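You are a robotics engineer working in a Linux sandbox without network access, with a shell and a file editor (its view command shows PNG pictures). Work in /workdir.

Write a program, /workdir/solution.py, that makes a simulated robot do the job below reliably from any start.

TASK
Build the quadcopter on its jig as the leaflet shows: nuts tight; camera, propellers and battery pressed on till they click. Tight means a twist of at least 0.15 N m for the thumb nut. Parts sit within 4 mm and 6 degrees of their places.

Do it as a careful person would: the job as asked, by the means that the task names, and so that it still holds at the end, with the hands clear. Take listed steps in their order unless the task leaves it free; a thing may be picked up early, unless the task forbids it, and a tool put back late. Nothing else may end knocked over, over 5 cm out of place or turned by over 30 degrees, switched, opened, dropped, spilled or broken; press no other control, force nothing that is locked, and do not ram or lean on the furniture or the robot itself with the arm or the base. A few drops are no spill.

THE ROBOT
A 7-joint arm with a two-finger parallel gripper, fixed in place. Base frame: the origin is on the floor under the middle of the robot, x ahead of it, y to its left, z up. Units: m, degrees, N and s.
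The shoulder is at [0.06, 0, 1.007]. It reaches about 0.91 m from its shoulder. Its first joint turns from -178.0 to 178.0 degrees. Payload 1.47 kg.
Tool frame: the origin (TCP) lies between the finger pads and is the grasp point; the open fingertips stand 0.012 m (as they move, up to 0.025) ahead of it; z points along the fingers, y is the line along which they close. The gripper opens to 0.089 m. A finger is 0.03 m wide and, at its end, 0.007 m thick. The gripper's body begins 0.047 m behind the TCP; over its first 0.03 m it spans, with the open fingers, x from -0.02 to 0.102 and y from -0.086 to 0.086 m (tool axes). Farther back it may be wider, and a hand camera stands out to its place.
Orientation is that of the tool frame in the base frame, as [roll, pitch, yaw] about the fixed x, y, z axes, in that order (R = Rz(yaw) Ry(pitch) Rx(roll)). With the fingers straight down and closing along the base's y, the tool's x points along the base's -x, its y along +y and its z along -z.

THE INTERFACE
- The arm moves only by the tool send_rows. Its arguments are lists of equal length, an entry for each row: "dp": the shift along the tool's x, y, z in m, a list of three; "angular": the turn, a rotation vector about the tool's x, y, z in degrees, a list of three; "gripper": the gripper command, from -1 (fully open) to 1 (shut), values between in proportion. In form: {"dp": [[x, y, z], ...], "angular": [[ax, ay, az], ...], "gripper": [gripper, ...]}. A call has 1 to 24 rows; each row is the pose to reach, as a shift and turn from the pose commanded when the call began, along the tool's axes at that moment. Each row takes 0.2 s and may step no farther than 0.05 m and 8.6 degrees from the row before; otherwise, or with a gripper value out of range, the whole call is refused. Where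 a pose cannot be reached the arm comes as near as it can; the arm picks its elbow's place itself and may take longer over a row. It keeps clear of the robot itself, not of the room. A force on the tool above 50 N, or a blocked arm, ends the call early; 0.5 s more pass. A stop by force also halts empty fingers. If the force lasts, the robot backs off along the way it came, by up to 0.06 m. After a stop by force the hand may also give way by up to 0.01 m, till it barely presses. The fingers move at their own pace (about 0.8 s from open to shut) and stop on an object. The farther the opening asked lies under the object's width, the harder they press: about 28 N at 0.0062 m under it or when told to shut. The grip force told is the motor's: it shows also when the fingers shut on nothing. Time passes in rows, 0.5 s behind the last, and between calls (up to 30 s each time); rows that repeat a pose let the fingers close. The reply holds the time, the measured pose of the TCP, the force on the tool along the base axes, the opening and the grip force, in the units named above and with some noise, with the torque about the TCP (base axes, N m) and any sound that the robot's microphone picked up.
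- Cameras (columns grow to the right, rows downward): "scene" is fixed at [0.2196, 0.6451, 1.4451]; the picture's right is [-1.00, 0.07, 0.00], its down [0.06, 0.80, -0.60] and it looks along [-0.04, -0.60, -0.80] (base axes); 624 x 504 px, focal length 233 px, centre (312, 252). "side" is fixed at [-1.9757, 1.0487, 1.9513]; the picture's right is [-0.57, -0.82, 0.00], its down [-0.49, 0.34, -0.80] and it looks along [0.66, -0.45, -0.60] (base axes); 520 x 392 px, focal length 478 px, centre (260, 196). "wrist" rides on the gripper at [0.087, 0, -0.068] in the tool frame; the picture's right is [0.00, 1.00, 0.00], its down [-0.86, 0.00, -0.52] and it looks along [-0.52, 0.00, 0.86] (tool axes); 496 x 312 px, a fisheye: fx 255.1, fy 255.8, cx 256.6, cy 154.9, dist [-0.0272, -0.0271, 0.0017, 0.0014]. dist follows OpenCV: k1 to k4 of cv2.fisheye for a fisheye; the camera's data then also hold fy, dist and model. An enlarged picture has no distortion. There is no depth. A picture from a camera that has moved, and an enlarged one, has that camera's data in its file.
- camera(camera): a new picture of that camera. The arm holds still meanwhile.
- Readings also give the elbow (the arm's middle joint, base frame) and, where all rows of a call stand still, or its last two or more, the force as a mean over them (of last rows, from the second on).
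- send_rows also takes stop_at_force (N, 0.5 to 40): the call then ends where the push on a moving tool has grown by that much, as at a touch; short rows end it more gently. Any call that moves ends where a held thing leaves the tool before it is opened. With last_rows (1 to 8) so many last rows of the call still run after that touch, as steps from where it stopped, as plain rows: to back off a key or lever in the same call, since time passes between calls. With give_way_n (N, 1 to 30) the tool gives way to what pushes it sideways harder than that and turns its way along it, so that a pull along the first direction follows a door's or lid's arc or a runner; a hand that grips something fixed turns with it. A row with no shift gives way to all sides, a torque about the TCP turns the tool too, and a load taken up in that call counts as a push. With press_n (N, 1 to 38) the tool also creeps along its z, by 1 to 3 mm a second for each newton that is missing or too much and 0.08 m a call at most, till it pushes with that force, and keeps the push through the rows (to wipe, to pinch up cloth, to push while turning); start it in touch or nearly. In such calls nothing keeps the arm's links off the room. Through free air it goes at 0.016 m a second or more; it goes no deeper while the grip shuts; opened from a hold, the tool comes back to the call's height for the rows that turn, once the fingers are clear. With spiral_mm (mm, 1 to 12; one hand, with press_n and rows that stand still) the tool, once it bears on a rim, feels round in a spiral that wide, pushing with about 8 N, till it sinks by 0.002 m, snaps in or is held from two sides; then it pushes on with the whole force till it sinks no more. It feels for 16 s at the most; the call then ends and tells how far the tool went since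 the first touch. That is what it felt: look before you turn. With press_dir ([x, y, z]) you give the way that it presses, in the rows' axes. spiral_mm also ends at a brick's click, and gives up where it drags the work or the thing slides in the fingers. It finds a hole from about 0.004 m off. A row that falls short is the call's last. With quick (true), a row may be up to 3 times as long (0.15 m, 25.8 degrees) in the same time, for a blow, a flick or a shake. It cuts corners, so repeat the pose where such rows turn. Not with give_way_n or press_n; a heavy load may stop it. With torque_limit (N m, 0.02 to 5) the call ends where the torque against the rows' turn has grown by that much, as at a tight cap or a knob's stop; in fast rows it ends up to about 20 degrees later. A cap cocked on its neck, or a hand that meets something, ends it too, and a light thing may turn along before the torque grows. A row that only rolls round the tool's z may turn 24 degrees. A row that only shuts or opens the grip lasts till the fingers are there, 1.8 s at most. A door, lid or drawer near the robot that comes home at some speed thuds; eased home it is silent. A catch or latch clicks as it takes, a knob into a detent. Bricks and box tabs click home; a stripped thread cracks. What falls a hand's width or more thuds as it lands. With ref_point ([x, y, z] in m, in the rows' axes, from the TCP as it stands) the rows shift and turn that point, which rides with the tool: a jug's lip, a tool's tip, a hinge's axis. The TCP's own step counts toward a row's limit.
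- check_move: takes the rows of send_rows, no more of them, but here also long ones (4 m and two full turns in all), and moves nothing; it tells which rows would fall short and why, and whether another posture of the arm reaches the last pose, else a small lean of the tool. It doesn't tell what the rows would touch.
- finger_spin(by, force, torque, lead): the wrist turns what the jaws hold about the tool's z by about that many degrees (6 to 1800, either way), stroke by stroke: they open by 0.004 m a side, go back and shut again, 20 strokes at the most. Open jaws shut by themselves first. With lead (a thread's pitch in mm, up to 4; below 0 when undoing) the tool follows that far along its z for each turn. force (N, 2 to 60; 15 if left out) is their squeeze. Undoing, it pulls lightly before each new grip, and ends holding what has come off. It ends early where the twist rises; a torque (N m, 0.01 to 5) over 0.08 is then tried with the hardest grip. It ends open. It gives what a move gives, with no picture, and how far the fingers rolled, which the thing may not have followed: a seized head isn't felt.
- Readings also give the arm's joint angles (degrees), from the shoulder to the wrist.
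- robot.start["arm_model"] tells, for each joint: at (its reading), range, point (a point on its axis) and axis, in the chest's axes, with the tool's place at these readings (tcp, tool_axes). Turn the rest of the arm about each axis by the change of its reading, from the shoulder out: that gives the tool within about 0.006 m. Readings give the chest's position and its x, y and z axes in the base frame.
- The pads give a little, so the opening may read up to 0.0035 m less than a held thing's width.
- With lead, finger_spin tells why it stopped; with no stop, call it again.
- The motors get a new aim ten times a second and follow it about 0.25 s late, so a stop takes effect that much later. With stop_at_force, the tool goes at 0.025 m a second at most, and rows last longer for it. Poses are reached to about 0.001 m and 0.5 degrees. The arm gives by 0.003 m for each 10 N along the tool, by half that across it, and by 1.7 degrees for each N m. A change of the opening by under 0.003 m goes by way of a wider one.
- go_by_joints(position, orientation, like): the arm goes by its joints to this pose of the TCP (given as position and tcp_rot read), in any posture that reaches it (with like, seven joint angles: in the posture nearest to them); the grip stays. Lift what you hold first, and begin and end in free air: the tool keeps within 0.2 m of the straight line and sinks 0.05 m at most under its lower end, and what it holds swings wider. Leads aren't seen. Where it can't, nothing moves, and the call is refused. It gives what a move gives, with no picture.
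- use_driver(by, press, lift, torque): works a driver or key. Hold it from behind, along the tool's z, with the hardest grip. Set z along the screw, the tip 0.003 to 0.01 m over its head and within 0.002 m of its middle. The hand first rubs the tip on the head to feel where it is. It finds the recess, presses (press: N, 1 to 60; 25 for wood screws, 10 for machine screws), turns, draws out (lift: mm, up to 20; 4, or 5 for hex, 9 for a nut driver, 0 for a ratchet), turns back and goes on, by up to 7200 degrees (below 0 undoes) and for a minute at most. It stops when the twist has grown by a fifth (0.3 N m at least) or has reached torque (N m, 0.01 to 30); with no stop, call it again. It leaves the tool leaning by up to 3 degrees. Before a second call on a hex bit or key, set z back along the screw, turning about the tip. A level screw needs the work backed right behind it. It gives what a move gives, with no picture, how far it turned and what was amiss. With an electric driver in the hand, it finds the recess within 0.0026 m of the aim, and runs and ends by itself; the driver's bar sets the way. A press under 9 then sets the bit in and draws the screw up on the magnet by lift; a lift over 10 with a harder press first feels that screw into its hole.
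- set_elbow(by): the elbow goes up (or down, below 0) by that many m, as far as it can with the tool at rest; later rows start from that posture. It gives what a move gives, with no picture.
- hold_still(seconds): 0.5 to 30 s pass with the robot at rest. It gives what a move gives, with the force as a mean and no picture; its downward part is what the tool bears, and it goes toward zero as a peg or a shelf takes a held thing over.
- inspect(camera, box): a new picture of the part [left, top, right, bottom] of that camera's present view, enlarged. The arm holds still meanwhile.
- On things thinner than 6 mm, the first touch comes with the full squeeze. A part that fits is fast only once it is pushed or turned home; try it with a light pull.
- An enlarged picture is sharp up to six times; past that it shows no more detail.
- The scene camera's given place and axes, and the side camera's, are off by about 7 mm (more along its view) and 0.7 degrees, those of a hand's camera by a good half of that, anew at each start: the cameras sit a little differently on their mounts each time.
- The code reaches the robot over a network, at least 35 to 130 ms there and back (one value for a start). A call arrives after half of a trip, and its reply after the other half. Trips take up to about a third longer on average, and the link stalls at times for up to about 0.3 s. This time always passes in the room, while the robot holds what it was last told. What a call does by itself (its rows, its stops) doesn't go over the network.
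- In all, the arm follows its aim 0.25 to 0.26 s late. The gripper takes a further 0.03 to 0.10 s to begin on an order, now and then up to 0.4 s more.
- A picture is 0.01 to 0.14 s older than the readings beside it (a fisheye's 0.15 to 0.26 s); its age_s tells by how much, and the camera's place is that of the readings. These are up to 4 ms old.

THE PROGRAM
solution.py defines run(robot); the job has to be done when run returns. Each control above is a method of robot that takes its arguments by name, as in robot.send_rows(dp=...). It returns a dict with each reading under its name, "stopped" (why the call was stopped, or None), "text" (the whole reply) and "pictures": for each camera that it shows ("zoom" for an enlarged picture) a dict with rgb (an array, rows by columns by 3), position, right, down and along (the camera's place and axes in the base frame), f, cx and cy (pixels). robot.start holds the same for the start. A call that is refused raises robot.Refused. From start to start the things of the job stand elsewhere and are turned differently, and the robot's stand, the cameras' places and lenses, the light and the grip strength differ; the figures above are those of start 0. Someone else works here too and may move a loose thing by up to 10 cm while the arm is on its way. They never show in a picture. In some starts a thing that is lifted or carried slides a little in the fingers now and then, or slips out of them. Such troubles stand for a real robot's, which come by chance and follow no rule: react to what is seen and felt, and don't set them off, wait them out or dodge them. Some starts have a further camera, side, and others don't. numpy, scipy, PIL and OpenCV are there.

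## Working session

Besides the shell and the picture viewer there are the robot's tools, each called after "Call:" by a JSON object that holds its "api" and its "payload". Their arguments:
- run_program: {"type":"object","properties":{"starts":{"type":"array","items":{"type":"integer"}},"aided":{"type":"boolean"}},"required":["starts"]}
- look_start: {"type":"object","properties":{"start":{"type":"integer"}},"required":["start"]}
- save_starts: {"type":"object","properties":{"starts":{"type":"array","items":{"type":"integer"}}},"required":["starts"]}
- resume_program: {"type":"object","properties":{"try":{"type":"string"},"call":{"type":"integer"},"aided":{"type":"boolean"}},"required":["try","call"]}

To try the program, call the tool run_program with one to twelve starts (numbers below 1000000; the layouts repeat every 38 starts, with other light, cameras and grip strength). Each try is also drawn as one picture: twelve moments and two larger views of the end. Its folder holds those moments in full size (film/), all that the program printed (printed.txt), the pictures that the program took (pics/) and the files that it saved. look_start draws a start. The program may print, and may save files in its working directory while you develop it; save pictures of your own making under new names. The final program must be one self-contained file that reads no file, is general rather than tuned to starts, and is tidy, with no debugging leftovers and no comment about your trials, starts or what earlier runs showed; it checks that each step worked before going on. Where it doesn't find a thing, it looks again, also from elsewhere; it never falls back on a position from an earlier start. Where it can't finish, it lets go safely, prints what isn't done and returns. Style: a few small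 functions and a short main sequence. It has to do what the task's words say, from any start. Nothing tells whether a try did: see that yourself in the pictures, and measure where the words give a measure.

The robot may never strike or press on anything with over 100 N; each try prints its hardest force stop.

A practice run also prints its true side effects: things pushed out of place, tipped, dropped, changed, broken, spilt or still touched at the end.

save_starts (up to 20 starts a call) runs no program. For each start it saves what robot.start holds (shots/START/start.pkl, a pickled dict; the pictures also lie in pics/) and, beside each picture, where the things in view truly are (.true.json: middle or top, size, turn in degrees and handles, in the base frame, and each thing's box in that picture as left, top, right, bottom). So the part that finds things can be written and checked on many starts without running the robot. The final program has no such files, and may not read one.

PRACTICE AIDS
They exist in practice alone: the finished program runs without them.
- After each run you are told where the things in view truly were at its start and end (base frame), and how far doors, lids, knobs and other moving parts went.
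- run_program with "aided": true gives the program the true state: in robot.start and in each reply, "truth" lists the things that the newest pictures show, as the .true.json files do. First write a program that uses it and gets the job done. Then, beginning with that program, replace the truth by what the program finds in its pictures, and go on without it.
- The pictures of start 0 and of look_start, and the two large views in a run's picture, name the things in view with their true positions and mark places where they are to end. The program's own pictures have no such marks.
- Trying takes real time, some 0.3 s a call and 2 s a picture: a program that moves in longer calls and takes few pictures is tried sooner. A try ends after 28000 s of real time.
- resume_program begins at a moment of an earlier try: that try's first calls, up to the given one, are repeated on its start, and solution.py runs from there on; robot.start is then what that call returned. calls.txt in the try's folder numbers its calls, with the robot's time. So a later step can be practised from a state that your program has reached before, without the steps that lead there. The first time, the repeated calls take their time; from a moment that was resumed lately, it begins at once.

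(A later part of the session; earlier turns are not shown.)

```bash
cd /workdir; cat src/h_job.py src/f_grips.py
```

```text
# ---------------------------------------------------------------- the job

class Job:
    """The leaflet's steps, and the clearing up that they need."""

    def __init__(self, robot):
        self.arm = Arm(robot)
        self.eyes = Eyes(self.arm)
        self.hands = Hands(self.arm, self.eyes)
        self.built = []

    @property
    def scene(self):
        return self.eyes.scene

    def seat(self, step):
        """Where the step's part belongs, going by the part that carries it."""
        if step.host is None:
            return self.scene.jig.T @ ON_JIG
        return self.built[step.host].T @ inv(STEPS[step.host].seat) @ step.seat

    def park(self, thing, views, depth=0):
        """Stand a loose part on a free place, or first one that keeps the fingers from it."""
        upper = self.scene.lying_on(thing)
        if upper and depth < 3:
            return self.park(*self.eyes.find(upper.kind, upper), depth + 1)
        grip = parking_grip(thing, self.scene)
        if grip:
            self.hands.pick(thing, grip, views)
            return self.hands.set_down(grip.goal)
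        for other in self.scene.neighbours(thing) if depth < 3 else ():
            if parking_grip(thing, self.scene, other):
                return self.park(*self.eyes.find(other.kind, other), depth + 1)
        raise Trouble(f"the fingers cannot get at the {thing.kind.name}")

    def clear_jig(self, step):
        """Park the parts that lie in the way, but for one that this step can take straight from there."""
        for _ in range(12):
            things = sorted((t for t in self.scene.in_the_way() if t.tries < 3), key=lambda t: (t.kind is step.kind, t.tries))
            if not things or (len(things) == 1 and things[0].kind is step.kind):
                return
            thing, views = self.eyes.find(things[0].kind, things[0])
            if thing in self.scene.in_the_way():
                thing.tries += 1
                self.park(thing, views)
                thing.tries -= 1

    def check_seat(self, thing, goal):
        """Whether the part is seen to sit in its seat, at a first look or at a second and more searching one."""
        if self.scene.seated(thing, self.eyes.two_looks(thing.middle, thing.shape.radius + 15)):
            return True
        return self.eyes.study(thing) and thing.kind.apart(thing.T, goal) < 2 and abs(thing.T - goal)[2, 3] < 1.5

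    def put_in(self, thing, goal, step):
        """Put the part that is held into its seat, make it fast if the step asks for that, and check the result."""
        self.arm.clicked = False
        if step.fix == "screw":
            goal = self.hands.wound_back(goal)
        self.hands.insert(goal, step)
        if step.fix == "screw":
            self.hands.screw(goal)
        if step.fix == "click":
            self.hands.click()
        self.hands.let_go()
        thing.T = goal
        self.scene.things.append(thing)
        if not (step.fix == "screw" or (self.arm.clicked if step.fix else self.check_seat(thing, goal))):
            raise Trouble(f"the {thing.kind.name} is not in its seat")
        thing.loose = False
        self.built.append(thing)

    def fit(self, step):
        """Bring the step's part to its seat, or only to a better place to take it from; tell whether it is fitted."""
        thing, views = self.eyes.find(step.kind)
        goals = self.seat(step) @ step.kind.twins
        grip = best_grip(thing, goals, np.zeros(len(goals)), self.scene.room(thing), step)
        thing.tries += 1
        if self.scene.lying_on(thing) or not grip or (grip.merit < 0.2 and not thing.parked):
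            self.park(thing, views)
            thing.tries -= 1
            return False
        self.hands.pick(thing, grip, views)
        self.put_in(thing, grip.goal, step)
        return True

    def recover(self):
        """After a mishap, put down what is still held, and look for what was dropped."""
        if self.hands.thing:
            self.hands.set_down()
        if self.hands.dropped:
            thing, self.hands.dropped = self.hands.dropped, None
            self.eyes.trace(thing)

    def keep_trying(self, action, count):
        """Repeat the action till it tells that it has worked, this many times at the most."""
        for _ in range(count):
            try:
                if action():
                    return True
            except (Trouble, self.arm.robot.Refused) as trouble:
                print(trouble)
        return False

    def do(self, step):
        def attempt():
            self.recover()
            self.clear_jig(step)
            return self.fit(step)

        return self.keep_trying(attempt, 14)

    def withdraw(self):
        """Lower whatever is still held till it touches, let go, and take the hand clear."""
        if self.hands.thing:
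            self.hands.feel_to(shifted(self.arm.T, -150 * UP), 3)
            self.hands.let_go()
        self.arm.line(shifted(self.arm.T, 90 * UP), rest=2)
        return True


def run(robot):
    job = Job(robot)
    going = job.keep_trying(job.eyes.survey, 3)
    for step in STEPS:
        going = going and job.do(step)
        if not going:
            print(f"not fitted: {step.kind.name}")
    job.keep_trying(job.withdraw, 2)


# ---------------------------------------------------------------- choosing a grip

PITCHES = (0, *[s * p for p in (6, 12, 20, 28, 36, 45, 55, 68, 80, 90, 112, 126, 132, 145) for s in SIGNS])
ROLLS = (0, -7, 7, -15, 15, -25, 25)
PLAY = 4.0

# The tool's pose and the faces' in the part's frame, those faces, the part's goal, and how far above it the fingers let go.
Grip = namedtuple("Grip", "G frame faces goal drop merit")


def hand_gap(room, poses, width):
    """How far the hand stays over the room, with its fingers shut on this width or opened a little wider."""
    points = np.vstack([finger_points(width), finger_points(width + 2 * PLAY)])
    return np.minimum(room.near.gap(poses, points), room.wide.gap(poses, BODY_POINTS) - 4)


def ease(poses):
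    """What it costs the arm to take these tool poses; infinite where it cannot."""
    fine, stretch, roll = posture(poses)
    cost = np.maximum(stretch - 600, 0) / 100 + np.maximum(np.abs(roll) - 150, 0) / 100 + tilt_of(poses @ FLIP) / 120
    return np.where(fine & (np.abs(roll) < 169) & (poses[..., 2, 2] < -0.4), cost, np.inf)


def hold_on(faces, local):
    """How firmly the pads hold two faces, for tool poses in their frame; far below zero if they miss."""
    x, z = np.meshgrid(np.linspace(-0.5, 0.5, int(faces.length / 2) + 2) * faces.length,
                       np.linspace(-0.5, 0.5, int(faces.height / 1.5) + 2) * faces.height)
    merits = []
    for side in SIGNS:
        spots = carry(inv(local), np.column_stack([x.ravel(), np.full(x.size, side * faces.width / 2), z.ravel()]))
        inside = np.minimum(tip_reach(faces.width) - spots[..., 2], 15 - np.abs(spots[..., 0]))
        bite, area = inside.max(1), np.clip(inside - 0.5, 0, 1).mean(1) * faces.length * faces.height
        merits.append(np.where(bite > 1.9, 0.5 * np.log(np.clip(bite, 1, 7)) + 0.1 * np.log(np.clip(area, 1, 40)), -9))
    return np.minimum(*merits)


@functools.cache
def grip_table(kind, faces):
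    """Tool poses on two faces, as deep as the part's own shape allows: the faces' frames, the poses in them, merits."""
    sides = (0, -5, 5, -9, 9, -12.5, 12.5) if faces.length < 10 else (0,)
    heading, pitch, roll, side = np.array(list(itertools.product(faces.headings, PITCHES, ROLLS, sides)), float).T
    frames = pose(faces.middle, np.outer(heading, UP))
    depth = min(faces.height / 2 + faces.past, 11) - tip_reach(faces.width)
    local = (FLIP @ pose(turn=np.outer(pitch, (0, 1, 0))) @ pose(turn=np.outer(roll, (1, 0, 0)))
             @ pose(np.outer(side, (1, 0, 0)) + UP * depth))
    back = np.zeros(len(local), np.float32)
    for chunk in np.array_split(np.arange(len(local)), len(local) // 500 + 1):
        x, y, z = np.moveaxis(carry(inv(frames[chunk] @ local[chunk]), kind.shape.skin), -1, 0)
        slack = 0.8 + np.abs(np.sin(np.radians(roll[chunk, None]))) * faces.height / 2
        fingers = (np.abs(x) < 17) & (np.abs(y) > faces.width / 2 + slack) & (np.abs(y) < faces.width / 2 + PLAY + 13)
        limits = np.where(fingers, tip_reach(faces.width) + 1, np.where((np.abs(x) < 26) & (np.abs(y) < 64), -43, -70))
        back[chunk] = np.maximum((limits - z).max(1), 0)
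    local = local @ pose(-np.outer(back, UP))
    merit = faces.merit - np.abs(pitch) / 100 - np.abs(roll) / 30 - np.abs(side) / 30
    usable = hold_on(faces, local) > 0
    return frames[usable], local[usable], merit[usable]


def backed_off(local, tools, room, width, spare=0.0):
    """The grips drawn back along the fingers till the hand is free of the room, and the gaps that are left."""
    for _ in range(2):
        back = np.clip(-hand_gap(room, tools, width) - spare, 0, 30) / -tools[:, 2, 2]
        local, tools = local @ pose(-np.outer(back, UP)), tools @ pose(-np.outer(back, UP))
    return local, hand_gap(room, tools, width)


def suits(step, G):
    """Which tool poses, in the part's frame, can do this step: level ones, in line with what has to be pushed."""
    spot, within = step.near
    upright = G[..., 2, 2] < {"screw": -0.999, "click": -0.92, None: -0.5}[step.fix]
    return upright & (np.abs(G[..., 2, 1]) < 0.01) & (np.linalg.norm(carry(G, (0, 0, 20))[..., :2] - (spot, 0), axis=-1) < within)


def best_grip_on(faces, thing, goals, costs, room, step):
    """The best grip on these faces that takes the thing to one of the goals."""
    frames, local, merit = grip_table(thing.kind, faces)
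    merit = merit - ease(thing.T @ frames @ local)
    keep, most = np.flatnonzero(np.isfinite(merit) & (step is None or suits(step, frames @ local))), step.drop if step else 1
    keep = keep[np.argsort(-merit[keep])[:3000]]
    if not len(keep):
        return None
    frames, local, merit = frames[keep], local[keep], merit[keep]
    local, gap = backed_off(local, thing.T @ frames @ local, room, faces.width)
    hold = np.where(gap > -0.5, hold_on(faces, local), -9)
    keep = np.flatnonzero(hold > 0)
    pairs = (merit + hold)[keep, None] - costs - ease(goals @ (frames @ local)[keep, None])
    order = np.argsort(-pairs.ravel())[:min(np.isfinite(pairs).sum(), 6000)]
    for start in range(0, len(order), 600):
        k, goal = np.unravel_index(order[start:start + 600], pairs.shape)
        rest, k = pairs[k, goal] - hold[keep[k]], keep[k]
        final, gap = backed_off(local[k], goals[goal] @ frames[k] @ local[k], room, faces.width, most)
        drop, firm = np.maximum(-gap, 0), hold_on(faces, final)
        tools = thing.T @ frames[k] @ final
        free = np.min([hand_gap(room, tools @ at(z=-back), faces.width) for back in (0, 8, 20)], 0) > -0.5
        total = np.where(free & (drop < most + 0.5) & (firm > 0), rest + firm - drop / 25, -np.inf)
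        best = np.argmax(total)
        if np.isfinite(total[best]):
            frame = frames[k[best]]
            return Grip(frame @ final[best], frame, faces, goals[goal[best]], min(drop[best], most), total[best])
    return None


def best_grip(thing, goals, costs, room, step=None):
    grips = [best_grip_on(faces, thing, goals, costs, room, step) for faces in thing.kind.faces]
    return max(filter(None, grips), key=lambda grip: grip.merit, default=None)


def ways_to_lie(thing):
    """Sets of poses over the origin in which the thing may be let go, the best set first: upright, on a side that
    brings it nearer to upright, or as it lies. Each may also have a lean from which the thing rights itself."""
    kind = thing.kind
    leans = pose(turn=[*[(s * kind.rights * share, 0, 0) for s in SIGNS for share in (0.6, 1)],
                       *[(0, s * min(kind.rights, 15), 0) for s in SIGNS]])
    for rest in np.eye(4), *[R for R in kind.rests if 60 < tilt_of(R) < tilt_of(thing.T) - 30], thing.T:
        for ways in rest[None], leans @ rest:
            lowest = carry(ways, kind.shape.corners)[..., 2].min(1)
            yield shifted(ways, -carry(ways, kind.shape.middle) * [1, 1, 0] - np.outer(lowest, UP))


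def parking_places(thing, scene, ways, count=24):
    """Poses for the thing to lie in these ways on free places within easy reach, and what each costs."""
    relief, others = scene.relief(thing), scene.bare.with_things([t for t in scene.loose() if t is not thing])
    high, low = relief.widened(13), Relief(relief.frame, cv2.erode(relief.heights, np.ones((11, 11))))
    taken = Relief(relief.frame, others.widened(13).heights + scene.no_parking.heights + scene.clear.widened(25).heights
                   + (high.heights > 8.5) + (low.heights < -1))
    spots, _ = grid_points(relief.frame, GRID[1], 12)
    reach = np.linalg.norm((spots - SHOULDER)[:, :2], axis=1)
    spots = spots[(reach > 300) & (reach < 640) & (np.abs(carry(inv(scene.jig.T), spots)[:, 1]) < 380)
                  & (taken.under(spots) < scene.table + 0.5)]
    poses = (pose(spots)[:, None] @ pose(turn=np.outer(np.arange(0, 360, 30), UP))).reshape(-1, 4, 4)
    points = carry(poses, carry(ways[0], thing.shape.skin[::max(len(thing.shape.skin) // 60, 1)]) * [1, 1, 0])
    free = taken.under(points).max(1) < scene.table + 0.5
    poses, points = poses[free], points[free]
    poses[:, 2, 3] = relief.under(points).max(1)
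    costs = (np.linalg.norm(poses[:, :3, 3] - thing.middle, axis=1) / 1000 + RANDOM.random(len(poses)) * 0.1
             + np.abs(np.linalg.norm((poses[:, :3, 3] - SHOULDER)[:, :2], axis=1) - 470) / 1000
             + 0.3 * (relief.widened(24).under(points).max(1) > poses[:, 2, 3] + 7)
             + (high.under(points).max(1) - low.under(points).min(1) > 1))
    best = np.argsort(costs)[:count]
    return (poses[best, None] @ ways).reshape(-1, 4, 4), (costs[best, None] + tilt_of(ways) / 35).ravel()


def parking_grip(thing, scene, *without):
    """The best grip that takes the thing to a parking place, were these other things not there."""
    room = scene.room(thing, *without)
    grips = (best_grip(thing, *parking_places(thing, scene, ways), room) for ways in ways_to_lie(thing))
    return next(filter(None, grips), None)
```

```bash
cd /workdir; sed -n 128,168p src/b_parts.py; cat src/e_bench.py
```

```text
    *[block("black", 9 * a, 6 * b, 5.7, 4.5, 4.8, 5.7) for a in (-1, 0, 1) for b in (-1.5, -0.5, 0.5, 1.5)]])
FLIGHT_BOARD = board("flight controller", "purple", [
    block("black", -4, 0, 12.2, 12.2, 4.8, 5.8), block("steel", 6, 0, 4, 4, 4.8, 4.85),
    patch("steel", [(7.8, 6.3), (7.8, -6.3), (16.2, 0)], 4.8)])
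ARMS = {colour: motor_arm(colour) for colour in ("yellow", "red")}
PROPELLERS = {"yellow": propeller("yellow", -20), "red": propeller("red", 20)}
CAMERA = Kind("camera", [
    block("white", 0, 0, 18, 19, 0, 20, r=0.9, bevel=0.5, under=0.5),
    disc("black", 0, 0, 12.2, 8, 18, bevel=0.5).moved(pose((0, 0, 12.6), (0, 90, 0)))], "white",
    [Faces((0, 0, 10), ACROSS, 19, 16, 18), Faces((4.5, 0, 12.6), ALONG, 27, 8, 9, -0.6)],
    rests=[(90, 0, 0), (-90, 0, 0), (180, 0, 0), (0, -90, 0)],
    alike=[at(z=10) @ pose(turn=(angle, 0, 0)) @ at(z=-10) for angle in (90, 180, 270)])
SLEEVE = Kind("sleeve", [disc("teal", 0, 0, 11.9, 0, 23.8), hole(0, 0, 6.7, 23.8)], "teal",
              [Faces((0, 0, 12), ALL_ROUND, 12, 2, 23)], turns=12, rests=[(90, 0, 0)], rights=8)
NUT = Kind("thumb nut", [
    disc("gold", 0, 0, 13.5, 0, 4.2), disc("gold", 0, 0, 23.8, 4.2, 13), hole(0, 0, 5.7, 13), hole(0, 0, 7.2, -0.02)], "gold",
    [Faces((0, 0, 8.6), ALL_ROUND, 24, 2, 8.6, past=-2)], turns=12, rests=[(50, 0, 0), (90, 0, 0), (180, 0, 0)],
    alike=[at(z=17.2) @ FLIP])
BATTERY = Kind("battery", [block("blue", 0, 0, 54, 30, 0, 23.6, r=2, bevel=1.2, under=1.2)], "blue",
               [Faces((0, 0, 12), ACROSS, 30, 48, 20), Faces((0, 0, 12), ALONG, 54, 26, 20, -0.3)], turns=2)

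# The leaflet's steps: a part's seat on the bottom plate, the step whose part carries it, how far it is guided there,
# from how high it may slide home by itself, how high it may stand before it is made fast, how that is done,
# and how near to which spot on its length the fingers have to hold it.
Step = namedtuple("Step", "kind seat host guided drop snug fix near", defaults=[0, 2.2, None, (0, 99)])
ON_JIG = at(z=9.5)
MOTORS = [(colour, at(66.3 * a, 75.8 * b, 3, math.degrees(math.atan2(13.8 * b, 11.55 * a))))
          for colour, a, b in (("yellow", -1, -1), ("red", -1, 1), ("red", 1, -1), ("yellow", 1, 1))]
STEPS = [Step(BOTTOM, at(), None, 5.2),
         *[Step(ARMS[colour], seat, 0, 5.6, near=(-60, 20)) for colour, seat in MOTORS],
         Step(CLAMP, at(z=9), 0, 40, 4, 9),
         Step(SPEED_BOARD, at(z=12), 5, 19, 3, 6),
         Step(FLIGHT_BOARD, at(z=20), 5, 11, 3, 5),
         Step(CAMERA, at(68, 0, 3), 0, 7.8, 0, 3.5, "click", (0, 7)),
         *[Step(SLEEVE, at(44 * s, 0, 12), 0, 37, 12, 16) for s in SIGNS],
         Step(TOP, at(z=36), 0, 13, 3, 5),
         *[Step(NUT, at(44 * s, 0, 38.5), 0, 10.5, 0, 8, "screw", (0, 1.5)) for s in SIGNS],
         *[Step(PROPELLERS[colour], seat @ at(z=22), 1 + k, 8, 0, 4, "click", (0, 7)) for k, (colour, seat) in enumerate(MOTORS)],
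         Step(BATTERY, at(z=39), 11, 6, 0, 3, "click", (0, 7))]
SEARCH_ORDER = [SPEED_BOARD, FLIGHT_BOARD, BOTTOM, TOP, BATTERY, SLEEVE, *PROPELLERS.values(), *ARMS.values(), NUT,
                CLAMP, CAMERA]


# ---------------------------------------------------------------- what lies on the bench

LEVEL = (20, 20, 20, 0.01, 0.01, 20)
FLAT = (20, 20, 0.3, 0.01, 0.01, 20)
SEATED = (2, 2, 0.8, 0.1, 0.1, 3)
FREE = (5, 5, 3, 8, 8, 20)
CLEAR_FIT, FAIR_FIT, POOR_FIT = 0.77, 0.64, 0.52
GRID = at(-520, -800), (900, 1400)


def on_plane(view, pixels, height):
    rays = view.rays(pixels)
    return view.eye + rays * ((height - view.eye[2]) / np.minimum(rays[:, 2], -0.05))[:, None]


def grid_points(frame, size, step):
    x, y = np.mgrid[0:size[0]:step, 0:size[1]:step]
    return carry(frame, np.column_stack([x.ravel(), y.ravel(), np.zeros(x.size)])), x.shape


def find_jig(view):
    """The jig's likeliest pose in one picture of the bench, and its score."""
    planes = view.unexplained([])
    pixels = key_pixels(JIG, planes)
    if len(pixels) < 20:
        return None, 0

    def anywhere_below_the_shoulder(spots):
        return SHOULDER[2] - RANDOM.uniform(220, 320, len(spots))

    poses = [T for _, T in best_guesses(JIG, view, planes, pixels, anywhere_below_the_shoulder, 40000)]
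    poses += [T @ at(16, 0, 0, 180) for T in poses]
    score = functools.partial(likeness, JIG.shape, view=view, planes=planes)
    return max((climb(score, T, JIG.shape.middle, view.eye, 5, (4, 0, 0, 0.6), 14) for T in poses), key=lambda r: r[1])


def find_cards(views, jig):
    """The cards that lie on both sides of the jig: their rectangles best part tan from bench top."""
    best = {}
    for yaw in range(-15, 16, 3):
        frame = jig @ at(z=-2, yaw=yaw) @ at(-350, -550)
        points, size = grid_points(frame, (700, 1100), 3)
        tan, count = np.zeros((2, len(points)), np.float32)
        for view in views:
            cells, shown = view.cells(view.project(points)), view.shows(points)
            tan += shown * (view.planes[COLOURS.index("tan")][cells] / 255 - view.planes[COLOURS.index("table")][cells] / 255)
            count += shown
        for kind, side in itertools.product(CARDS, SIGNS):
            inside = np.pad(np.ones(((kind.shape.high - kind.shape.low)[:2] / 3).round().astype(int), np.float32), 5)
            template = (2 * inside - 1) * (1 - cv2.erode(inside, np.ones((15, 15))))
            fits = cv2.matchTemplate((tan / np.maximum(count, 1)).reshape(size), template, cv2.TM_CCORR)
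            fits *= side * np.linspace(-1, 1, fits.shape[1]) > 0
            x, y = 3 * (np.unravel_index(fits.argmax(), fits.shape) + (np.array(template.shape) - 1) / 2)
            found = fits.max() / np.abs(template).sum(), kind, frame @ at(x, y, -6)
            best[kind, side] = max(best.get((kind, side), found), found, key=lambda b: b[0])
    pair = max(([best[key] for key in zip(CARDS, sides)] for sides in (SIGNS, SIGNS[::-1])), key=lambda p: p[0][0] + p[1][0])
    return [Thing(kind, refine(kind.shape, T, views, FLAT)[0], loose=False) for fit, kind, T in pair if fit > 0.4]


def table_mask(views, frame, things):
    """Which cells of a 2 mm grid show bare bench top, which mostly card, and which may be hidden by known things."""
    points, size = grid_points(frame, GRID[1], 2)
    bare, covered = np.zeros((2, len(points)), bool)
    tan = np.zeros(len(points))
    for view in views:
        cells, shown = view.cells(view.project(points)), view.shows(points)
        table = (view.planes[COLOURS.index("table")] > 100).astype(np.uint8)
        bare |= shown & (cv2.morphologyEx(table, cv2.MORPH_OPEN, np.ones((3, 3)))[cells] > 0)
        tan += shown * (view.planes[COLOURS.index("tan")][cells] - 128.0)
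        for thing in things:
            if view.shows(thing.skin).any():
                covered |= shown & view.mask(thing.shape.solids, thing.T, 3)[cells]
    _, labels, stats, _ = cv2.connectedComponentsWithStats(bare.reshape(size).astype(np.uint8))
    return np.isin(labels, 1 + np.flatnonzero(stats[1:, 4] > 300)), tan.reshape(size) > 0, covered.reshape(size)


def surroundings(views, jig, things):
    """The bench top, a wall just past its edges but for the front one, and all else that stands on it, as a relief."""
    frame = jig @ at(z=-8) @ GRID[0]
    bare, tan, covered = table_mask(views, frame, things)
    outline = cv2.approxPolyDP(cv2.convexHull(cv2.findNonZero(bare.astype(np.uint8))), 2, True)
    top = cv2.fillConvexPoly(np.zeros(bare.shape, np.uint8), outline, 1) > 0
    strange = cv2.morphologyEx((top & ~bare & ~covered).astype(np.uint8), cv2.MORPH_OPEN, np.ones((4, 4)))
    upright = cv2.morphologyEx(strange, cv2.MORPH_OPEN, cv2.getStructuringElement(cv2.MORPH_ELLIPSE, (45, 45)))
    upright = cv2.dilate(upright, np.ones((35, 35))) * strange
    foreign = cv2.morphologyEx((tan & ~covered).astype(np.uint8), cv2.MORPH_OPEN, np.ones((7, 7)))
    foreign = cv2.morphologyEx(foreign, cv2.MORPH_CLOSE, np.ones((21, 21))) * strange
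    heights = 30 * strange + 10 * foreign + np.minimum(5 * np.cumsum(upright[::-1], 0)[::-1], 290) * upright
    last = np.flatnonzero(top.sum(1) > 0.8 * top.sum(1).max())[-1]
    front = (np.arange(len(top))[:, None] > last) & top[last]
    skirting = cv2.dilate(top.astype(np.uint8), np.ones((15, 15))) > 0
    heights = np.where(top, heights, np.where(front | skirting, -200, 1500)).astype(np.float32)
    return Relief(frame, cv2.resize(heights, GRID[1][::-1], interpolation=cv2.INTER_NEAREST))


class Scene:
    """The fixtures and parts that have been found, and the room around them."""

    def __init__(self, jig, views):
        self.jig = Thing(JIG, jig, loose=False)
        self.things = [self.jig, *find_cards(views, jig)]
        self.table = jig[2, 3] - 8
        self.chart(views)

    def chart(self, views):
        self.backdrop = surroundings(views, self.jig.T, self.things)
        standing = self.backdrop.heights > 35
        self.clear = Relief(self.backdrop.frame, cv2.erode(standing.astype(np.float32), np.ones((21, 21))) * 999
                            + (cv2.dilate(self.backdrop.heights, np.ones((41, 41))) < -100) * np.float32(999))
        self.bare = Relief(self.backdrop.frame, np.zeros_like(self.backdrop.heights))
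        self.reserve()

    def reserve(self):
        """Chart where the quadcopter will stand, with room for the fingers, and where no part is to be parked."""
        self.finished = [Thing(step.kind, self.jig.T @ ON_JIG @ step.seat, loose=False) for step in STEPS]
        self.workplace = self.bare.with_things(self.finished).widened(18)
        self.no_parking = self.workplace.widened(16)

    def loose(self, kind=None):
        return [t for t in self.things if t.loose and kind in (None, t.kind)]

    def missing(self, kind):
        return sum(step.kind is kind for step in STEPS) - sum(t.kind is kind for t in self.things)

    def relief(self, *without):
        return self.backdrop.with_things([t for t in self.things if t not in without])

    def ground(self):
        """What a loose part can lie on, without the pins and a little short of the edges."""
        ground = self.bare.with_things([t for t in self.things if not t.loose])
        return Relief(ground.frame, cv2.erode(ground.heights, np.ones((7, 7))))

    def room(self, *without):
        return Room(self.relief(*without), carry(self.jig.T, (20, 0, -8)))

    def forget_clutter(self):
        """Drop the small unexplained spots from the chart: they are loose parts, or their shadows."""
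        heights = self.backdrop.heights
        large = cv2.dilate((heights > 35).astype(np.uint8), np.ones((61, 61))) > 0
        heights[(heights == 30) & ~large] = 0

    def avoid(self, points):
        """Keep away from here when parking: something is there that has not been seen."""
        self.no_parking.heights[self.no_parking.cells(carry(self.no_parking.into, points))] = 999
        self.no_parking = self.no_parking.widened(2)

    def in_the_way(self):
        """The loose parts that lie where the quadcopter or the fingers around it will be, the highest first."""
        things = [t for t in self.loose() if self.workplace.under(t.skin).max() > self.table + 1]
        return sorted(things, key=lambda t: -t.skin[:, 2].mean())

    def neighbours(self, thing, within=40):
        """The other loose parts near this one, the nearest first."""
        gaps = {t: cKDTree(t.skin[:, :2]).query(thing.skin[:, :2])[0].min() for t in self.loose() if t is not thing}
        return sorted((t for t in gaps if gaps[t] < within), key=gaps.get)

    def lying_on(self, thing):
        """A loose part that lies across this one, if there is any."""
        own = self.bare.with_things([thing]).heights
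        for other in self.neighbours(thing, 8):
            theirs = self.bare.with_things([other]).heights
            both = (own > 0) & (theirs > 0)
            if both.sum() > 12 and np.median((theirs - own)[both]) > 0:
                return other
        return None

    def burden(self, thing):
        """How awkward the thing is to get at."""
        return (50 * bool(self.lying_on(thing)) + 10 * len(self.neighbours(thing, 12)) + tilt_of(thing.T)
                + 60 * thing.tries - 300 * (thing in self.in_the_way()))

    def confirm(self, thing, views, view):
        """Whether a last view from close by still shows the thing in its place; if so, it is measured with that view too."""
        T, found = refine(thing.shape, thing.T, [view], (1, 1, 1, 1, 1, 1), self.around(thing), reaches=(8, 5, 3))
        if found < 0.35 or thing.kind.apart(T, thing.T) > 2.5:
            return False
        thing.T, _ = refine(thing.shape, thing.T, [view, *views], FREE, self.around(thing), reaches=(5, 3, 2))
        return True

    def seated(self, thing, views):
        """Whether the views show the thing lying flat in the seat where it is thought to be; if so, it is measured there."""
        fit = functools.partial(refine, thing.shape, views=views, others=self.around(thing))
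        T, found = fit(thing.T, spread=SEATED, reaches=(10, 7, 5, 3, 2))
        rival = max(fit(shifted(thing.T, lift * UP), spread=FREE)[1] for lift in (0, 4))
        self.check = T, found, rival
        if found < max(0.5, rival - 0.12) or thing.kind.apart(T, thing.T) > 2.4:
            return False
        thing.T = shifted(T, (thing.T - T)[:3, 3] * UP)
        return True

    def around(self, thing):
        """What may hide a part of this thing."""
        return [(t.shape.solids, t.T) for t in self.things if t is not thing and t.kind not in CARDS
                and np.linalg.norm(t.middle - thing.middle) < t.shape.radius + thing.shape.radius + 20]

    def settle(self, thing, views, planes, ground, size):
        """Move the thing to where it fits the views best, and tell how well it fits there."""
        kind, points = thing.kind, thing.shape.skin[::max(len(thing.shape.skin) // 120, 1)]

        def looks(poses):
            return np.mean([likeness(kind.shape, poses, view, planes[view]) for view in views], 0)

        def odds(poses):
            gap = ground.gap(poses, points)
            sunk, afloat = np.clip(-gap - 1, 0, 6), np.maximum(gap - 1, 0)
            return -kind.unrest(poses) - (0.035 if len(views) > 1 else 0.012) * sunk - 0.003 * afloat

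        if size:
            thing.T, _ = climb(lambda T: looks(T) + odds(T), thing.T, kind.shape.middle, views[0].eye, size, (2, 3, 3, 2), 11)
        thing.T, found = refine(kind.shape, thing.T, views, FREE, self.around(thing))
        if len(kind.twins) > 2 and 20 < tilt_of(thing.T) < 160:
            thing.T = thing.T @ at(yaw=bearing(thing.T[2]) - 90)
        fits = np.array([looks(thing.T[None])[0], found])
        return (np.sum(fits - 0.7 * np.maximum(fits - (0.85, 0.75), 0)) + odds(thing.T[None])[0]) / 1.6

    @staticmethod
    def views_of(thing, views, least=0.0):
        """Up to three of the views that show the most of this thing."""
        shares = np.array([view.shows(thing.skin).mean() for view in views])
        ranks = shares - [0.02 * np.linalg.norm((thing.middle - view.eye)[:2]) / 100 for view in views]
        return [views[k] for k in np.argsort(-ranks)[:3] if shares[k] >= max(0.8 * shares.max(), least)]

    def search(self, kind, views, ground, least_area=25):
        """The likeliest thing of this kind in what the views leave unexplained, and how well it fits."""
        planes, guessed = {view: view.unexplained(self.things) for view in views}, []
        for view in views:
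            scale = (view.eye[2] - self.table) / view.f
            pixels = key_pixels(kind, planes[view], 2 * (kind.shape.radius / scale) ** 2)
            spots = on_plane(view, pixels, self.table + 8)
            off = [np.linalg.norm((spots - v.eye)[:, :2], axis=1) + 999 * ~v.shows(spots) for v in views]
            screened = np.max([self.clear.under(on_plane(view, pixels, self.table + z)) for z in (8, 60, 120)], 0)
            pixels = pixels[(np.argmin(off, 0) == views.index(view)) & (screened < self.table + 1)]
            area = len(pixels) * scale ** 2
            if area > least_area:
                count = int(np.clip(area * 8, 4000, 30000))
                guessed += best_guesses(kind, view, planes[view], pixels, ground.under, count)
        best = None, 0
        for score, T in sorted(guessed, key=lambda g: -g[0])[:7]:
            if score > max(0.3, best[1] - 0.3):
                for other in kind.alike:
                    thing = Thing(kind, T @ other)
                    fit = self.settle(thing, self.views_of(thing, views), planes, ground, 3)
                    best = max(best, (thing, fit), key=lambda b: b[1])
        return best

    def measure(self, thing, views, ground, afresh):
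        """Fit a loose part to the views anew, or forget it if they show that it has gone."""
        self.things.remove(thing)
        planes = {view: view.unexplained(self.things) for view in views}
        trials = [Thing(thing.kind, thing.T) for _ in range(2)]
        fits = [(self.settle(t, views, planes, ground, size), t) for t, size in zip(trials, (0, 3))]
        if afresh:
            other, fit = self.search(thing.kind, views, ground)
            fits += [(fit - 0.002 * np.linalg.norm(other.middle - thing.middle), other)] if other else []
        fit, best = max(fits, key=lambda f: f[0])
        if fit > POOR_FIT:
            thing.T, thing.fit = best.T, fit
            self.things.append(thing)

    def discover(self, kind, views, ground, bar):
        """Note one more thing of this kind if the views show it; with none missing, one out of view was moved here."""
        unseen = [t for t in self.loose(kind) if not self.views_of(t, views, 0.75)]
        if not self.missing(kind) and not (unseen and kind.key in HUES and bar == CLEAR_FIT):
            return False
        thing, fit = self.search(kind, views, ground, 25 if self.missing(kind) else 70)
        if fit < bar:
            return False
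        if not self.missing(kind):
            self.things.remove(min(unseen, key=lambda t: distance(t.T, thing.T)))
        thing.fit = fit
        self.things.append(thing)
        return True

    def update(self, views, afresh=None, bars=(CLEAR_FIT, FAIR_FIT)):
        """Measure the loose parts in these views, and look for further ones, the plain cases first."""
        ground = self.ground()
        for thing in sorted(self.loose(), key=lambda t: t is afresh) if views else ():
            seeing = self.views_of(thing, views, 0.5 if thing is afresh else 0.75)
            if seeing:
                self.measure(thing, seeing, ground, thing is afresh)
        for bar, kind in itertools.product(bars, SEARCH_ORDER) if views else ():
            for _ in range(2):
                if not self.discover(kind, views, ground, bar):
                    break
```

```bash
cd /workdir; cat tmp/dev.py; cat tmp/lg; cat tmp/ins.py; ls runs | tail -30; ls runs/017_start10 | head -20
```

```text
# ---- development logging
import sys,pickle,time,base64,zlib,traceback,resource,builtins
np.set_printoptions(precision=2,suppress=True,linewidth=200)
KINDS={k.name:k for k in [JIG,*CARDS,*SEARCH_ORDER]}
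class D: stept=0; patience=600; calls=0; t=0; pics=0; log=None; job=None; truth=None; sheet=[]; n=0; limit=12; t0=time.time(); views=[]
def log(*a): builtins.print('%4d %6.1f'%(D.calls,D.t),*a,file=D.log,flush=True)
def print(*a):
    log('!!',*a); builtins.print(D.calls,*a); D.n+=1
    if D.n>D.limit: raise KeyboardInterrupt
class Spy:
    def __init__(s,r): s.r=r; s.start=r.start; s.Refused=r.Refused
    def __getattr__(s,name):
        def f(**k):
            try: r=getattr(s.r,name)(**k)
            except Exception as e: log('REFUSED',name,e); raise
            D.calls+=1; D.t=r.get('time_s',D.t); o={a:b for a,b in k.items() if a not in('dp','angular','gripper','press_dir')}
            if D.stept and D.t-D.stept>D.patience: log('TOO LONG'); raise KeyboardInterrupt
            if r.get('truth'): D.truth=r['truth']
            if name in('inspect','camera'): D.pics+=1; return r
            extra=[l for l in r['text'].splitlines() if not re.match(r'(time_s|position|tcp_rot|ft_force|moment|opening|grip_force|joint angles|elbow|chest|joints allow|mean force)',l)]
            log('  .',name[:9],len(k.get('dp',())),o if name!='go_by_joints' else '','z%.1f'%(r['position'][2]*1000),'F',r['ft_force'],'M',r['moment'],'o%.1f'%(r['opening']*1000),'g%.0f'%r['grip_force'],'STOP '+r['stopped'].replace('the force on the tool changed by as much as was asked','touch').replace("; the commanded pose now lies on the row's line, as far along as the tool got",'').replace('stopped in ','')[:110] if r['stopped'] else '',' | '.join(e for e in extra if not e.startswith('stopped in'))[:300])
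            return r
        return f
def ps(T): return '%s %s'%(T[:3,3].round(2),turn_of(T).round(1))
def over(v,items,label):
    im=(255*(v.rgb/255.)**.7).astype(np.uint8)
    for sh,T in items:
        k,out,ci,co=sh.outline(carry(inv(T),v.eye))
        for u in v.project(sh.points[k],T)[::2]:
            if abs(u).max()<5000: cv2.circle(im,(int(u[0]*16),int(u[1]*16)),10,(0,255,0),-1,cv2.LINE_AA,4)
    cv2.putText(im,'%d %s'%(v.index,label),(4,16),0,.55,(255,0,255),2); cv2.imwrite('v%03d.jpg'%v.index,im[...,::-1],[1,88])
def wrapm(cls,name,after=None,before=None):
    f=getattr(cls,name)
    def g(s,*a,**k):
        b=before(s,*a,**k) if before else None; r=f(s,*a,**k)
        if after: after(s,r,b,*a,**k)
        return r
    setattr(cls,name,g)
def things_of(sc): return [(t.kind.name,t.T.copy(),t.loose,t.parked) for t in sc.things]
def _pic(s,r,b,*a): D.last=r
wrapm(Arm,'picture',_pic)
def _snap(s,v,b,*a,**k):
    v.index=D.pics; D.view=v; p=dict(D.last); p['rgb']=cv2.imencode('.png',p['rgb'])[1]
    h=D.job.hands
    pickle.dump(dict(picture=p,gains=v.gains,T=v.T,mount=s.arm.mount,tool=s.arm.T,opening=s.arm.opening,things=things_of(s.scene) if s.scene else [],held=(h.thing.kind.name,h.held) if h.thing else None,call=D.calls),open('p%03d.pkl'%v.index,'wb'))
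wrapm(Eyes,'snap',_snap)
def tru(t):
    tr=D.truth['things'] if isinstance(D.truth,dict) else D.truth
    if not tr: return ''
    x=min(tr,key=lambda x:np.linalg.norm(np.array(x['centre'])*1000-t.middle)); d=np.array(x['centre'])*1000-t.middle
    return 'TRUE d%s t%s'%(d.round(1),x.get('tilt')) if np.linalg.norm(d)<20 else ''
def desc(t): return '%s fit%.2f at%s t%.0f %s'%(t.kind.name,getattr(t,'fit',0),carry(inv(D.job.scene.jig.T),t.middle).round(),tilt_of(t.T),tru(t))
def _upd(s,r,b,views,*a,**k):
    for v in views: over(v,[(t.shape,t.T) for t in s.things if t.kind not in CARDS and v.shows(t.skin).any()],'update')
    now=set(s.things)
    for t in now-set(b): log('   + found',desc(t))
    for t in set(b)-now: log('   - lost',desc(t))
wrapm(Scene,'update',_upd,lambda s,*a,**k:list(s.things))
wrapm(Eyes,'find',lambda s,r,b,*a:log('find',desc(r[0]),[v.index for v in r[1]]))
wrapm(Eyes,'calibrate',lambda s,r,b,*a:(log('calibrated',ps(inv(HAND_CAMERA)@s.arm.mount),ps(s.scene.jig.T)),[over(v,[(JIG.shape,s.scene.jig.T)],'cal') for v in r]))
wrapm(Scene,'confirm',lambda s,r,b,t,vs,v:(log('confirm',r,v.index,ps(inv(b)@t.T)),over(v,[(t.shape,t.T)],'confirm')),lambda s,t,*a:t.T.copy())
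def gs(g):
    h,l=heading_and_lean(g.G); pl=(pose(turn=(0,0,-h))@pose(l))[:3,3]
    return 'w%.0f m%.2f drop%.1f pitch%.0f roll%.0f tip%s'%(g.faces.width,g.merit,g.drop,pl[1],pl[0],carry(g.G,(0,0,tip_reach(g.faces.width))).round(1))
wrapm(Hands,'pick',None,lambda s,t,g,*a:log('pick',t.kind.name,gs(g),'to',carry(inv(s.scene.jig.T),g.goal[:3,3]).round()))
def heldinfo(s,b):
    P=s.grip.frame[:3,3]; o=''
    for T,f in s.fits: H=inv(s.arm.T)@T; o+=' | %.2f d%s r%s'%(f,(carry(H,P)-carry(b,P)).round(1),turn_of(H@inv(b)).round(1))
    return o+' '+tru(Thing(s.thing.kind,s.part))
wrapm(Hands,'measure_held',lambda s,r,b,*a:(log('held',D.view.index,'%.2f'%r,heldinfo(s,b)),over(D.view,[(s.thing.shape,s.arm.T@s.held)],'held')),lambda s,*a:s.held.copy())
wrapm(Hands,'insert',lambda s,r,b,goal,*a:log('inserted',ps(inv(goal)@s.arm.T@s.held)))
wrapm(Hands,'feel_to',lambda s,r,b,*a:log('   left %.1f'%r))
def save(job,name):
    sc=job.scene
    pickle.dump(dict(call=D.calls,things=things_of(sc),built=[sc.things.index(t) for t in job.built],gains=job.eyes.gains,mount=job.arm.mount,frame=sc.backdrop.frame,
      heights=sc.backdrop.heights.astype(np.int16),clear=sc.clear.heights.astype(np.int16),grip=job.arm.grip),open(name,'wb'))
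def _do(s,step): D.stept=D.t; log('==== STEP',len(s.built),step.kind.name,'real %.0f cpu %.0f mem %.0f'%(time.time()-D.t0,time.process_time(),resource.getrusage(0).ru_maxrss/1e3)); save(s,'state%02d.pkl'%len(s.built))
def _done(s,r,b,step):
    if not r: return
    t=s.built[-1]; log('BUILT',t.kind.name,min((ps(inv(s.seat(step)@W)@t.T) for W in sorted(t.kind.twins,key=lambda W:np.abs(s.seat(step)@W-t.T).sum())[:1])),tru(t))
wrapm(Job,'do',_done,_do)
wrapm(Eyes,'survey',lambda s,r,b:(log('==== CLEAR',[desc(t) for t in s.scene.in_the_way()],'missing',[k.name for k in SEARCH_ORDER if s.scene.missing(k)]),save(D.job,'stateC.pkl')))
wrapm(Scene,'seated',lambda s,r,b,t,v:(log('check',r,'%.2f %.2f'%s.check[1:],ps(inv(b)@s.check[0]),D.view.index,tru(t)),[over(w,[(t.shape,s.check[0])],'seat') for w in v]),lambda s,t,v:t.T.copy())
print_dev=log
def _fixed(s,r,b,thing,goal,step):
    if step.fix:
        vs=s.eyes.two_looks(thing.middle,thing.shape.radius+15); T=thing.T; s.scene.seated(thing,vs); log('free fit',ps(inv(T)@refine(thing.shape,T,vs,FREE,s.scene.around(thing))[0])); thing.T=T
wrapm(Job,'put_in',_fixed)
wrapm(Hands,'set_down',lambda s,r,b,*a:log('parked',desc(s.scene.things[-1])))
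def _init(s,r,b,*a): D.job=s
wrapm(Job,'__init__',_init)
def restore(robot):
    st=pickle.loads(zlib.decompress(base64.b64decode(STATE))); job=Job(robot); sc=Scene.__new__(Scene); sc.things=[]
    for n,T,l,p in st['things']: t=Thing(KINDS[n],T,l); t.parked=p; sc.things.append(t)
    sc.jig=sc.things[0]; sc.table=sc.jig.T[2,3]-8; sc.backdrop=Relief(st['frame'],st['heights'].astype(np.float32)); sc.clear=Relief(st['frame'],st['clear'].astype(np.float32)); sc.bare=Relief(st['frame'],0*sc.clear.heights); sc.reserve()
    job.eyes.scene,job.eyes.gains,job.arm.mount=sc,st['gains'],st['mount']; job.built=[sc.things[k] for k in st['built']]; job.arm.grip=st['grip']; D.calls=st['call']; return job
def resumed(job):
    for step in STEPS[len(job.built):]: job.do(step)
_run=run
def run(robot):
    D.log=open('out.txt','w'); robot=Spy(robot); D.truth=robot.start.get('truth')
    try: resumed(restore(robot)) if STATE else _run(robot)
    except (Exception,KeyboardInterrupt): log(traceback.format_exc()); builtins.print(traceback.format_exc()[-120:])
    log('END real %.0f cpu %.0f'%(time.time()-D.t0,time.process_time()))
#!/bin/bash
grep -v '^ *[0-9]* *[0-9.]*   \. ' /workdir/runs/$1/out.txt | cut -c1-${2:-170}
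import re,sys,glob,collections
R=collections.defaultdict(list)
for f in sorted(glob.glob('/workdir/runs/%s_start*/out.txt'%sys.argv[1])):
    s=re.search(r'start(\d+)',f)[1]; cur=None
    for l in open(f):
        m=re.search(r' pick (.*?) w(\d+) .* to \[\s*(\S+?)\.\s+(\S+?)\.\s+(\S+?)\.\]',l)
        if m: name=m[1].replace('yellow ','').replace('red ',''); cur=None; seat=abs(float(m[3]))<80 and abs(float(m[4]))<90; held=False
        elif ' held ' in l and seat and cur is None: cur=[s+':']; R[name].append(cur)
        elif cur is not None:
            if re.search(r'   left ',l): cur.append(l.split()[-1])
            elif 'spiral' in l: cur.append('S' if 'it sank' in l else 'S*')
            elif ' held ' in l: cur.append('H')
            elif 'inserted' in l: cur.append('in('+' '.join('%.1f'%float(x) for x in re.search(r'inserted \[(.*?)\]',l)[1].split())+')')
            elif '!!' in l: cur.append('FAIL'); cur=None; seat=False
            elif 'BUILT' in l: cur=None; seat=False
for k,v in R.items(): print(k,'|',' | '.join(' '.join(c) for c in v))
012_start2
012_start4
013_start0
013_start1
013_start3
013_start4
014_start0
014_start1
014_start2
014_start3
014_start4
014_start5
014_start6
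014_start7
014_start8
014_start9
015_start0
015_start2
015_start3
016_start2
017_start0
017_start1
017_start10
017_start11
017_start4
017_start5
017_start6
017_start7
017_start8
017_start9
calls.txt
film
film.png
out.txt
p002.pkl
p003.pkl
p004.pkl
p005.pkl
p006.pkl
p007.pkl
p008.pkl
p009.pkl
p010.pkl
p011.pkl
p012.pkl
p013.pkl
p014.pkl
p015.pkl
p016.pkl
p017.pkl
```

```bash
cd /workdir; for s in 0 1 4 5 6 7 8 9 10 11; do echo "== $s: $(grep -c BUILT runs/017_start$s/out.txt) built; $(tail -1 runs/017_start$s/out.txt)"; grep '!!' runs/017_start$s/out.txt | cut -c1-110 | uniq -f3 -c; done; python tmp/ins.py 017
```

```text
== 0: 13 built; 1167 1575.0 END real 3714 cpu 72
      1  299  520.8 !! the flight controller slipped out of the fingers
== 1: 4 built;  325  539.5 END real 672 cpu 63
      1  252  435.1 !! the red motor arm has moved
     12  314  528.2 !! the arm did not get to its goal: out of reach
== 4: 12 built;  817 1288.6 END real 2455 cpu 71
      1  673 1082.0 !! the nut does not get tight
== 5: 4 built;  497  939.0 END real 1225 cpu 91
      1  225  388.6 !! the red motor arm was not caught
      1  282  490.9 !! the yellow motor arm is not in its seat
      1  320  577.8 !! the yellow motor arm does not go into its seat
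      1  340  615.7 !! the yellow motor arm slipped out of the fingers
      1  400  758.3 !! the yellow motor arm does not go into its seat
      1  440  826.9 !! the yellow motor arm is not in its seat
      2  450  845.0 !! the fingers met something at the yellow motor arm
      2  466  876.4 !! the thumb nut has moved
      1  476  895.0 !! the fingers cannot get at the thumb nut
      2  487  922.4 !! the fingers met something at the yellow motor arm
== 6: 13 built; 1241 1798.3 END real 4342 cpu 98
      1   94  176.1 !! the red motor arm slipped out of the fingers
      1  300  503.5 !! the clamp plate was not caught
      1  447  754.9 !! the fingers met something at the sleeve
      1  496  848.8 !! the sleeve slid in the fingers
      1 1178 1706.9 !! the nut does not get tight
== 7: 5 built;  364  695.6 END real 1016 cpu 68
      1   67  128.0 !! the battery has moved
      1   95  179.6 !! the arm did not get to its goal: there is no free way
      1  276  539.1 !! the clamp plate does not go into its seat
      1  327  631.7 !! the clamp plate is not in its seat
      9  356  684.4 !! the arm did not get to its goal: out of reach
== 8: 12 built;  801 1418.4 END real 2670 cpu 76
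      1  136  248.9 !! the yellow motor arm was not caught
      1  192  339.7 !! the red motor arm is not in its seat
      1  660 1182.2 !! the nut does not get tight
== 9: 12 built;  893 1481.9 END real 2799 cpu 81
      1   86  162.1 !! the thumb nut has moved
      1  772 1287.1 !! the nut does not get tight
== 10: 19 built; 1221 1815.2 END real 3366 cpu 96
      1 1066 1555.5 !! the fingers cannot get at the red propeller
      1 1166 1732.8 !! the battery is not in its seat
      1 1189 1765.0 !! the battery does not click
== 11: 13 built; 1275 1814.3 END real 4211 cpu 94
     10  367  617.3 !! the fingers met something at the flight controller
      1 1263 1788.1 !! the nut does not get tight
bottom plate | 0: 1.9 in(-0.5 0.1 0.4) | 1: 1.9 in(0.1 0.0 0.4) | 10: 1.8 in(-0.7 -0.5 0.3) | 11: 1.8 in(-1.0 0.4 0.3) | 4: 1.8 in(-0.1 0.3 0.3) | 5: 1.4 in(0.0 0.3 -0.1) | 6: 1.7 in(-0.0 -0.1 0.3) | 7: 1.4 in(0.8 0.4 -0.1) | 8: 1.8 in(-0.7 -0.2 0.3) | 9: 1.7 in(0.1 -0.3 0.2)
motor arm | 0: 1.9 in(0.6 0.8 0.3) | 0: 2.2 in(0.2 -0.1 0.9) | 0: 2.2 in(-0.3 0.4 1.0) | 0: 5.7 S* 1.8 in(0.9 -0.9 0.5) | 1: 2.2 in(0.1 -0.3 0.6) | 1: 1.8 in(1.0 0.2 0.8) | 1: 2.1 in(-0.2 -0.8 0.6) | 10: 1.8 in(0.3 0.2 0.3) | 10: 2.1 in(0.4 -0.4 0.6) | 10: 2.6 in(0.2 0.1 0.8) | 10: 1.7 in(-0.2 -0.2 0.3) | 11: 2.1 in(-0.6 0.3 0.1) | 11: 2.0 in(0.4 0.6 0.5) | 11: 2.1 in(0.2 -1.4 0.6) | 11: 2.3 in(-0.5 -0.3 0.9) | 4: 1.9 in(-0.3 -0.6 0.3) | 4: 7.5 S 2.0 in(-1.0 0.0 0.4) | 4: 1.7 in(0.4 -0.7 0.2) | 4: 2.2 in(-0.0 -0.9 0.7) | 5: 1.8 in(0.4 0.4 0.0) | 5: 2.0 in(-0.1 0.5 0.5) | 5: 3.4 in(-0.1 -0.1 1.8) | 5: 5.8 S* 1.1 in(-0.4 -1.4 -0.1) FAIL | 5: 11.1 S* H 8.6 S* H 9.2 S H FAIL | 5: FAIL | 5: 9.2 S* H 9.1 S* H 9.2 S* H FAIL | 5: 8.7 S 2.6 in(2.1 2.1 1.5) FAIL | 6: 2.2 in(-0.2 -0.8 1.0) | 6: 1.3 in(0.1 0.1 0.1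) | 6: 2.1 in(-0.6 0.2 0.6) | 6: 2.1 in(0.5 0.7 0.6) | 7: 7.3 S 1.6 in(1.3 0.2 0.0) | 7: 1.9 in(-0.7 0.2 0.2) | 7: 1.7 in(-0.7 -1.2 0.1) | 7: 1.8 in(-0.0 0.5 0.7) | 8: 1.7 in(0.2 0.1 0.1) | 8: 2.1 in(0.1 0.3 0.6) FAIL | 8: 2.0 in(0.8 -0.2 0.4) | 8: 7.1 S* 1.3 in(-0.1 1.2 -0.4) | 8: 7.0 S* 1.6 in(0.3 0.5 0.3) | 9: 2.0 in(0.0 -0.5 0.7) | 9: 2.2 in(-0.5 0.5 1.0) | 9: 2.1 in(-0.6 0.2 1.0) | 9: 2.1 in(1.1 0.0 0.6)
clamp plate | 0: 24.1 S* 0.1 in(0.9 0.9 4.1) | 10: 40.3 S 1.5 in(-0.8 -0.8 0.0) | 11: 24.5 S 1.2 in(0.3 0.9 5.2) | 4: 25.0 S 0.4 in(-0.7 1.1 3.7) | 6: 1.7 in(-0.5 0.0 0.2) | 7: 38.8 S 24.8 S* 14.4 S* H 11.1 S* H 11.5 S* 6.3 S* H FAIL | 7: 11.9 S -2.0 in(0.8 -1.0 -0.5) FAIL | 8: 0.3 in(-1.0 0.2 3.4) | 9: 30.1 S 1.7 in(0.7 -0.5 0.2)
speed controller | 0: 1.8 in(0.1 0.2 2.8) | 10: 3.9 in(0.1 0.1 4.9) | 11: 1.5 in(0.5 -0.4 2.5) | 4: 0.8 in(0.2 -0.4 1.8) | 6: -1.4 in(0.7 0.5 -0.4) | 8: 0.8 in(0.5 0.7 1.8) | 9: 1.4 in(-0.6 -0.3 2.4)
flight controller | 0: FAIL | 0: 0.6 in(-0.6 0.1 1.6) | 10: 0.4 in(0.1 -0.6 1.4) | 11: 0.3 in(0.2 -1.1 1.3) | 4: -0.0 in(-0.1 0.1 1.0) | 6: -0.1 in(0.0 0.1 0.9) | 8: -0.1 in(-0.1 -0.1 0.9) | 9: 1.7 in(-0.6 0.2 0.2)
camera | 0: 2.9 in(0.3 -0.1 1.4) | 10: 2.5 in(0.4 0.6 1.0) | 11: 4.9 in(0.1 0.1 3.4) | 4: 2.8 in(0.4 0.2 1.3) | 6: 2.9 in(0.1 0.4 1.4) | 8: 2.7 in(0.1 -0.2 1.2) | 9: 2.6 in(0.5 -0.2 1.1)
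sleeve | 0: 1.3 in(0.1 0.2 -0.2) | 0: 26.5 S* 0.5 in(-0.2 0.3 -1.0) | 10: 3.0 | 10: 25.5 S 1.4 in(0.4 -0.8 -0.1) | 10: -0.6 in(0.1 -1.0 9.1) | 11: 3.1 | 11: 0.5 in(-0.3 0.2 -1.0) | 11: 1.4 in(-0.0 0.1 10.8) | 4: 1.3 in(-0.0 0.2 -0.2) | 4: 1.8 in(-0.1 -0.0 0.3) | 6: 2.2 | 6: 1.2 in(-0.2 -0.4 -0.3) | 6: FAIL | 6: 1.2 in(-0.7 0.1 10.9) | 8: 1.6 in(0.1 0.0 0.1) | 8: 26.0 S* 1.6 in(1.1 0.3 11.5) | 9: 26.1 S 1.1 in(-0.5 0.5 -0.4) | 9: 1.4 in(-0.3 0.7 11.2)
top plate | 0: 2.6 in(0.5 -0.8 1.1) | 10: 2.0 in(0.2 -0.5 0.5) | 11: 2.6 in(0.5 -0.7 1.1) | 4: 2.4 in(0.5 -0.7 0.9) | 6: 2.6 in(1.1 -1.2 1.1) | 8: 2.9 in(-0.5 0.5 1.4) | 9: 1.7 in(-0.2 -0.1 0.1)
thumb nut | 0: 6.0 in(0.2 0.5 4.5) | 0: 6.4 in(-0.3 -0.4 4.9) | 10: 6.4 in(0.1 -0.4 4.9) | 10: 6.4 in(0.3 -0.1 4.9) | 11: 6.0 in(-0.2 -0.1 4.6) | 11: 7.0 in(0.4 0.1 5.5) FAIL | 4: 6.3 in(0.1 -0.4 4.8) FAIL | 4: 6.6 in(0.0 -0.0 5.0) | 6: 6.2 in(0.2 0.0 4.7) | 6: 8.0 in(0.6 0.7 6.5) FAIL | 6: 7.6 in(0.3 1.0 6.1) | 8: 5.9 in(-0.1 0.5 4.4) FAIL | 8: 5.8 in(0.1 0.7 4.3) | 9: 5.8 in(0.4 0.2 4.3) FAIL | 9: 5.9 in(-0.4 0.7 4.4)
propeller | 10: 10.3 S 2.0 in(-1.5 -2.6 0.5) | 10: 10.7 S 2.0 in(-0.4 1.6 0.5) | 10: 2.5 in(0.3 -0.2 1.0) | 10: 2.1 in(0.8 0.8 0.6)
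battery | 10: 3.1 in(-0.1 0.5 1.6) 6.9 8.6 9.9 FAIL | 10: 2.4 in(0.1 0.2 0.9) 7.1 8.6 10.7 FAIL | 10: 2.1 in(0.0 0.3 0.6)
```

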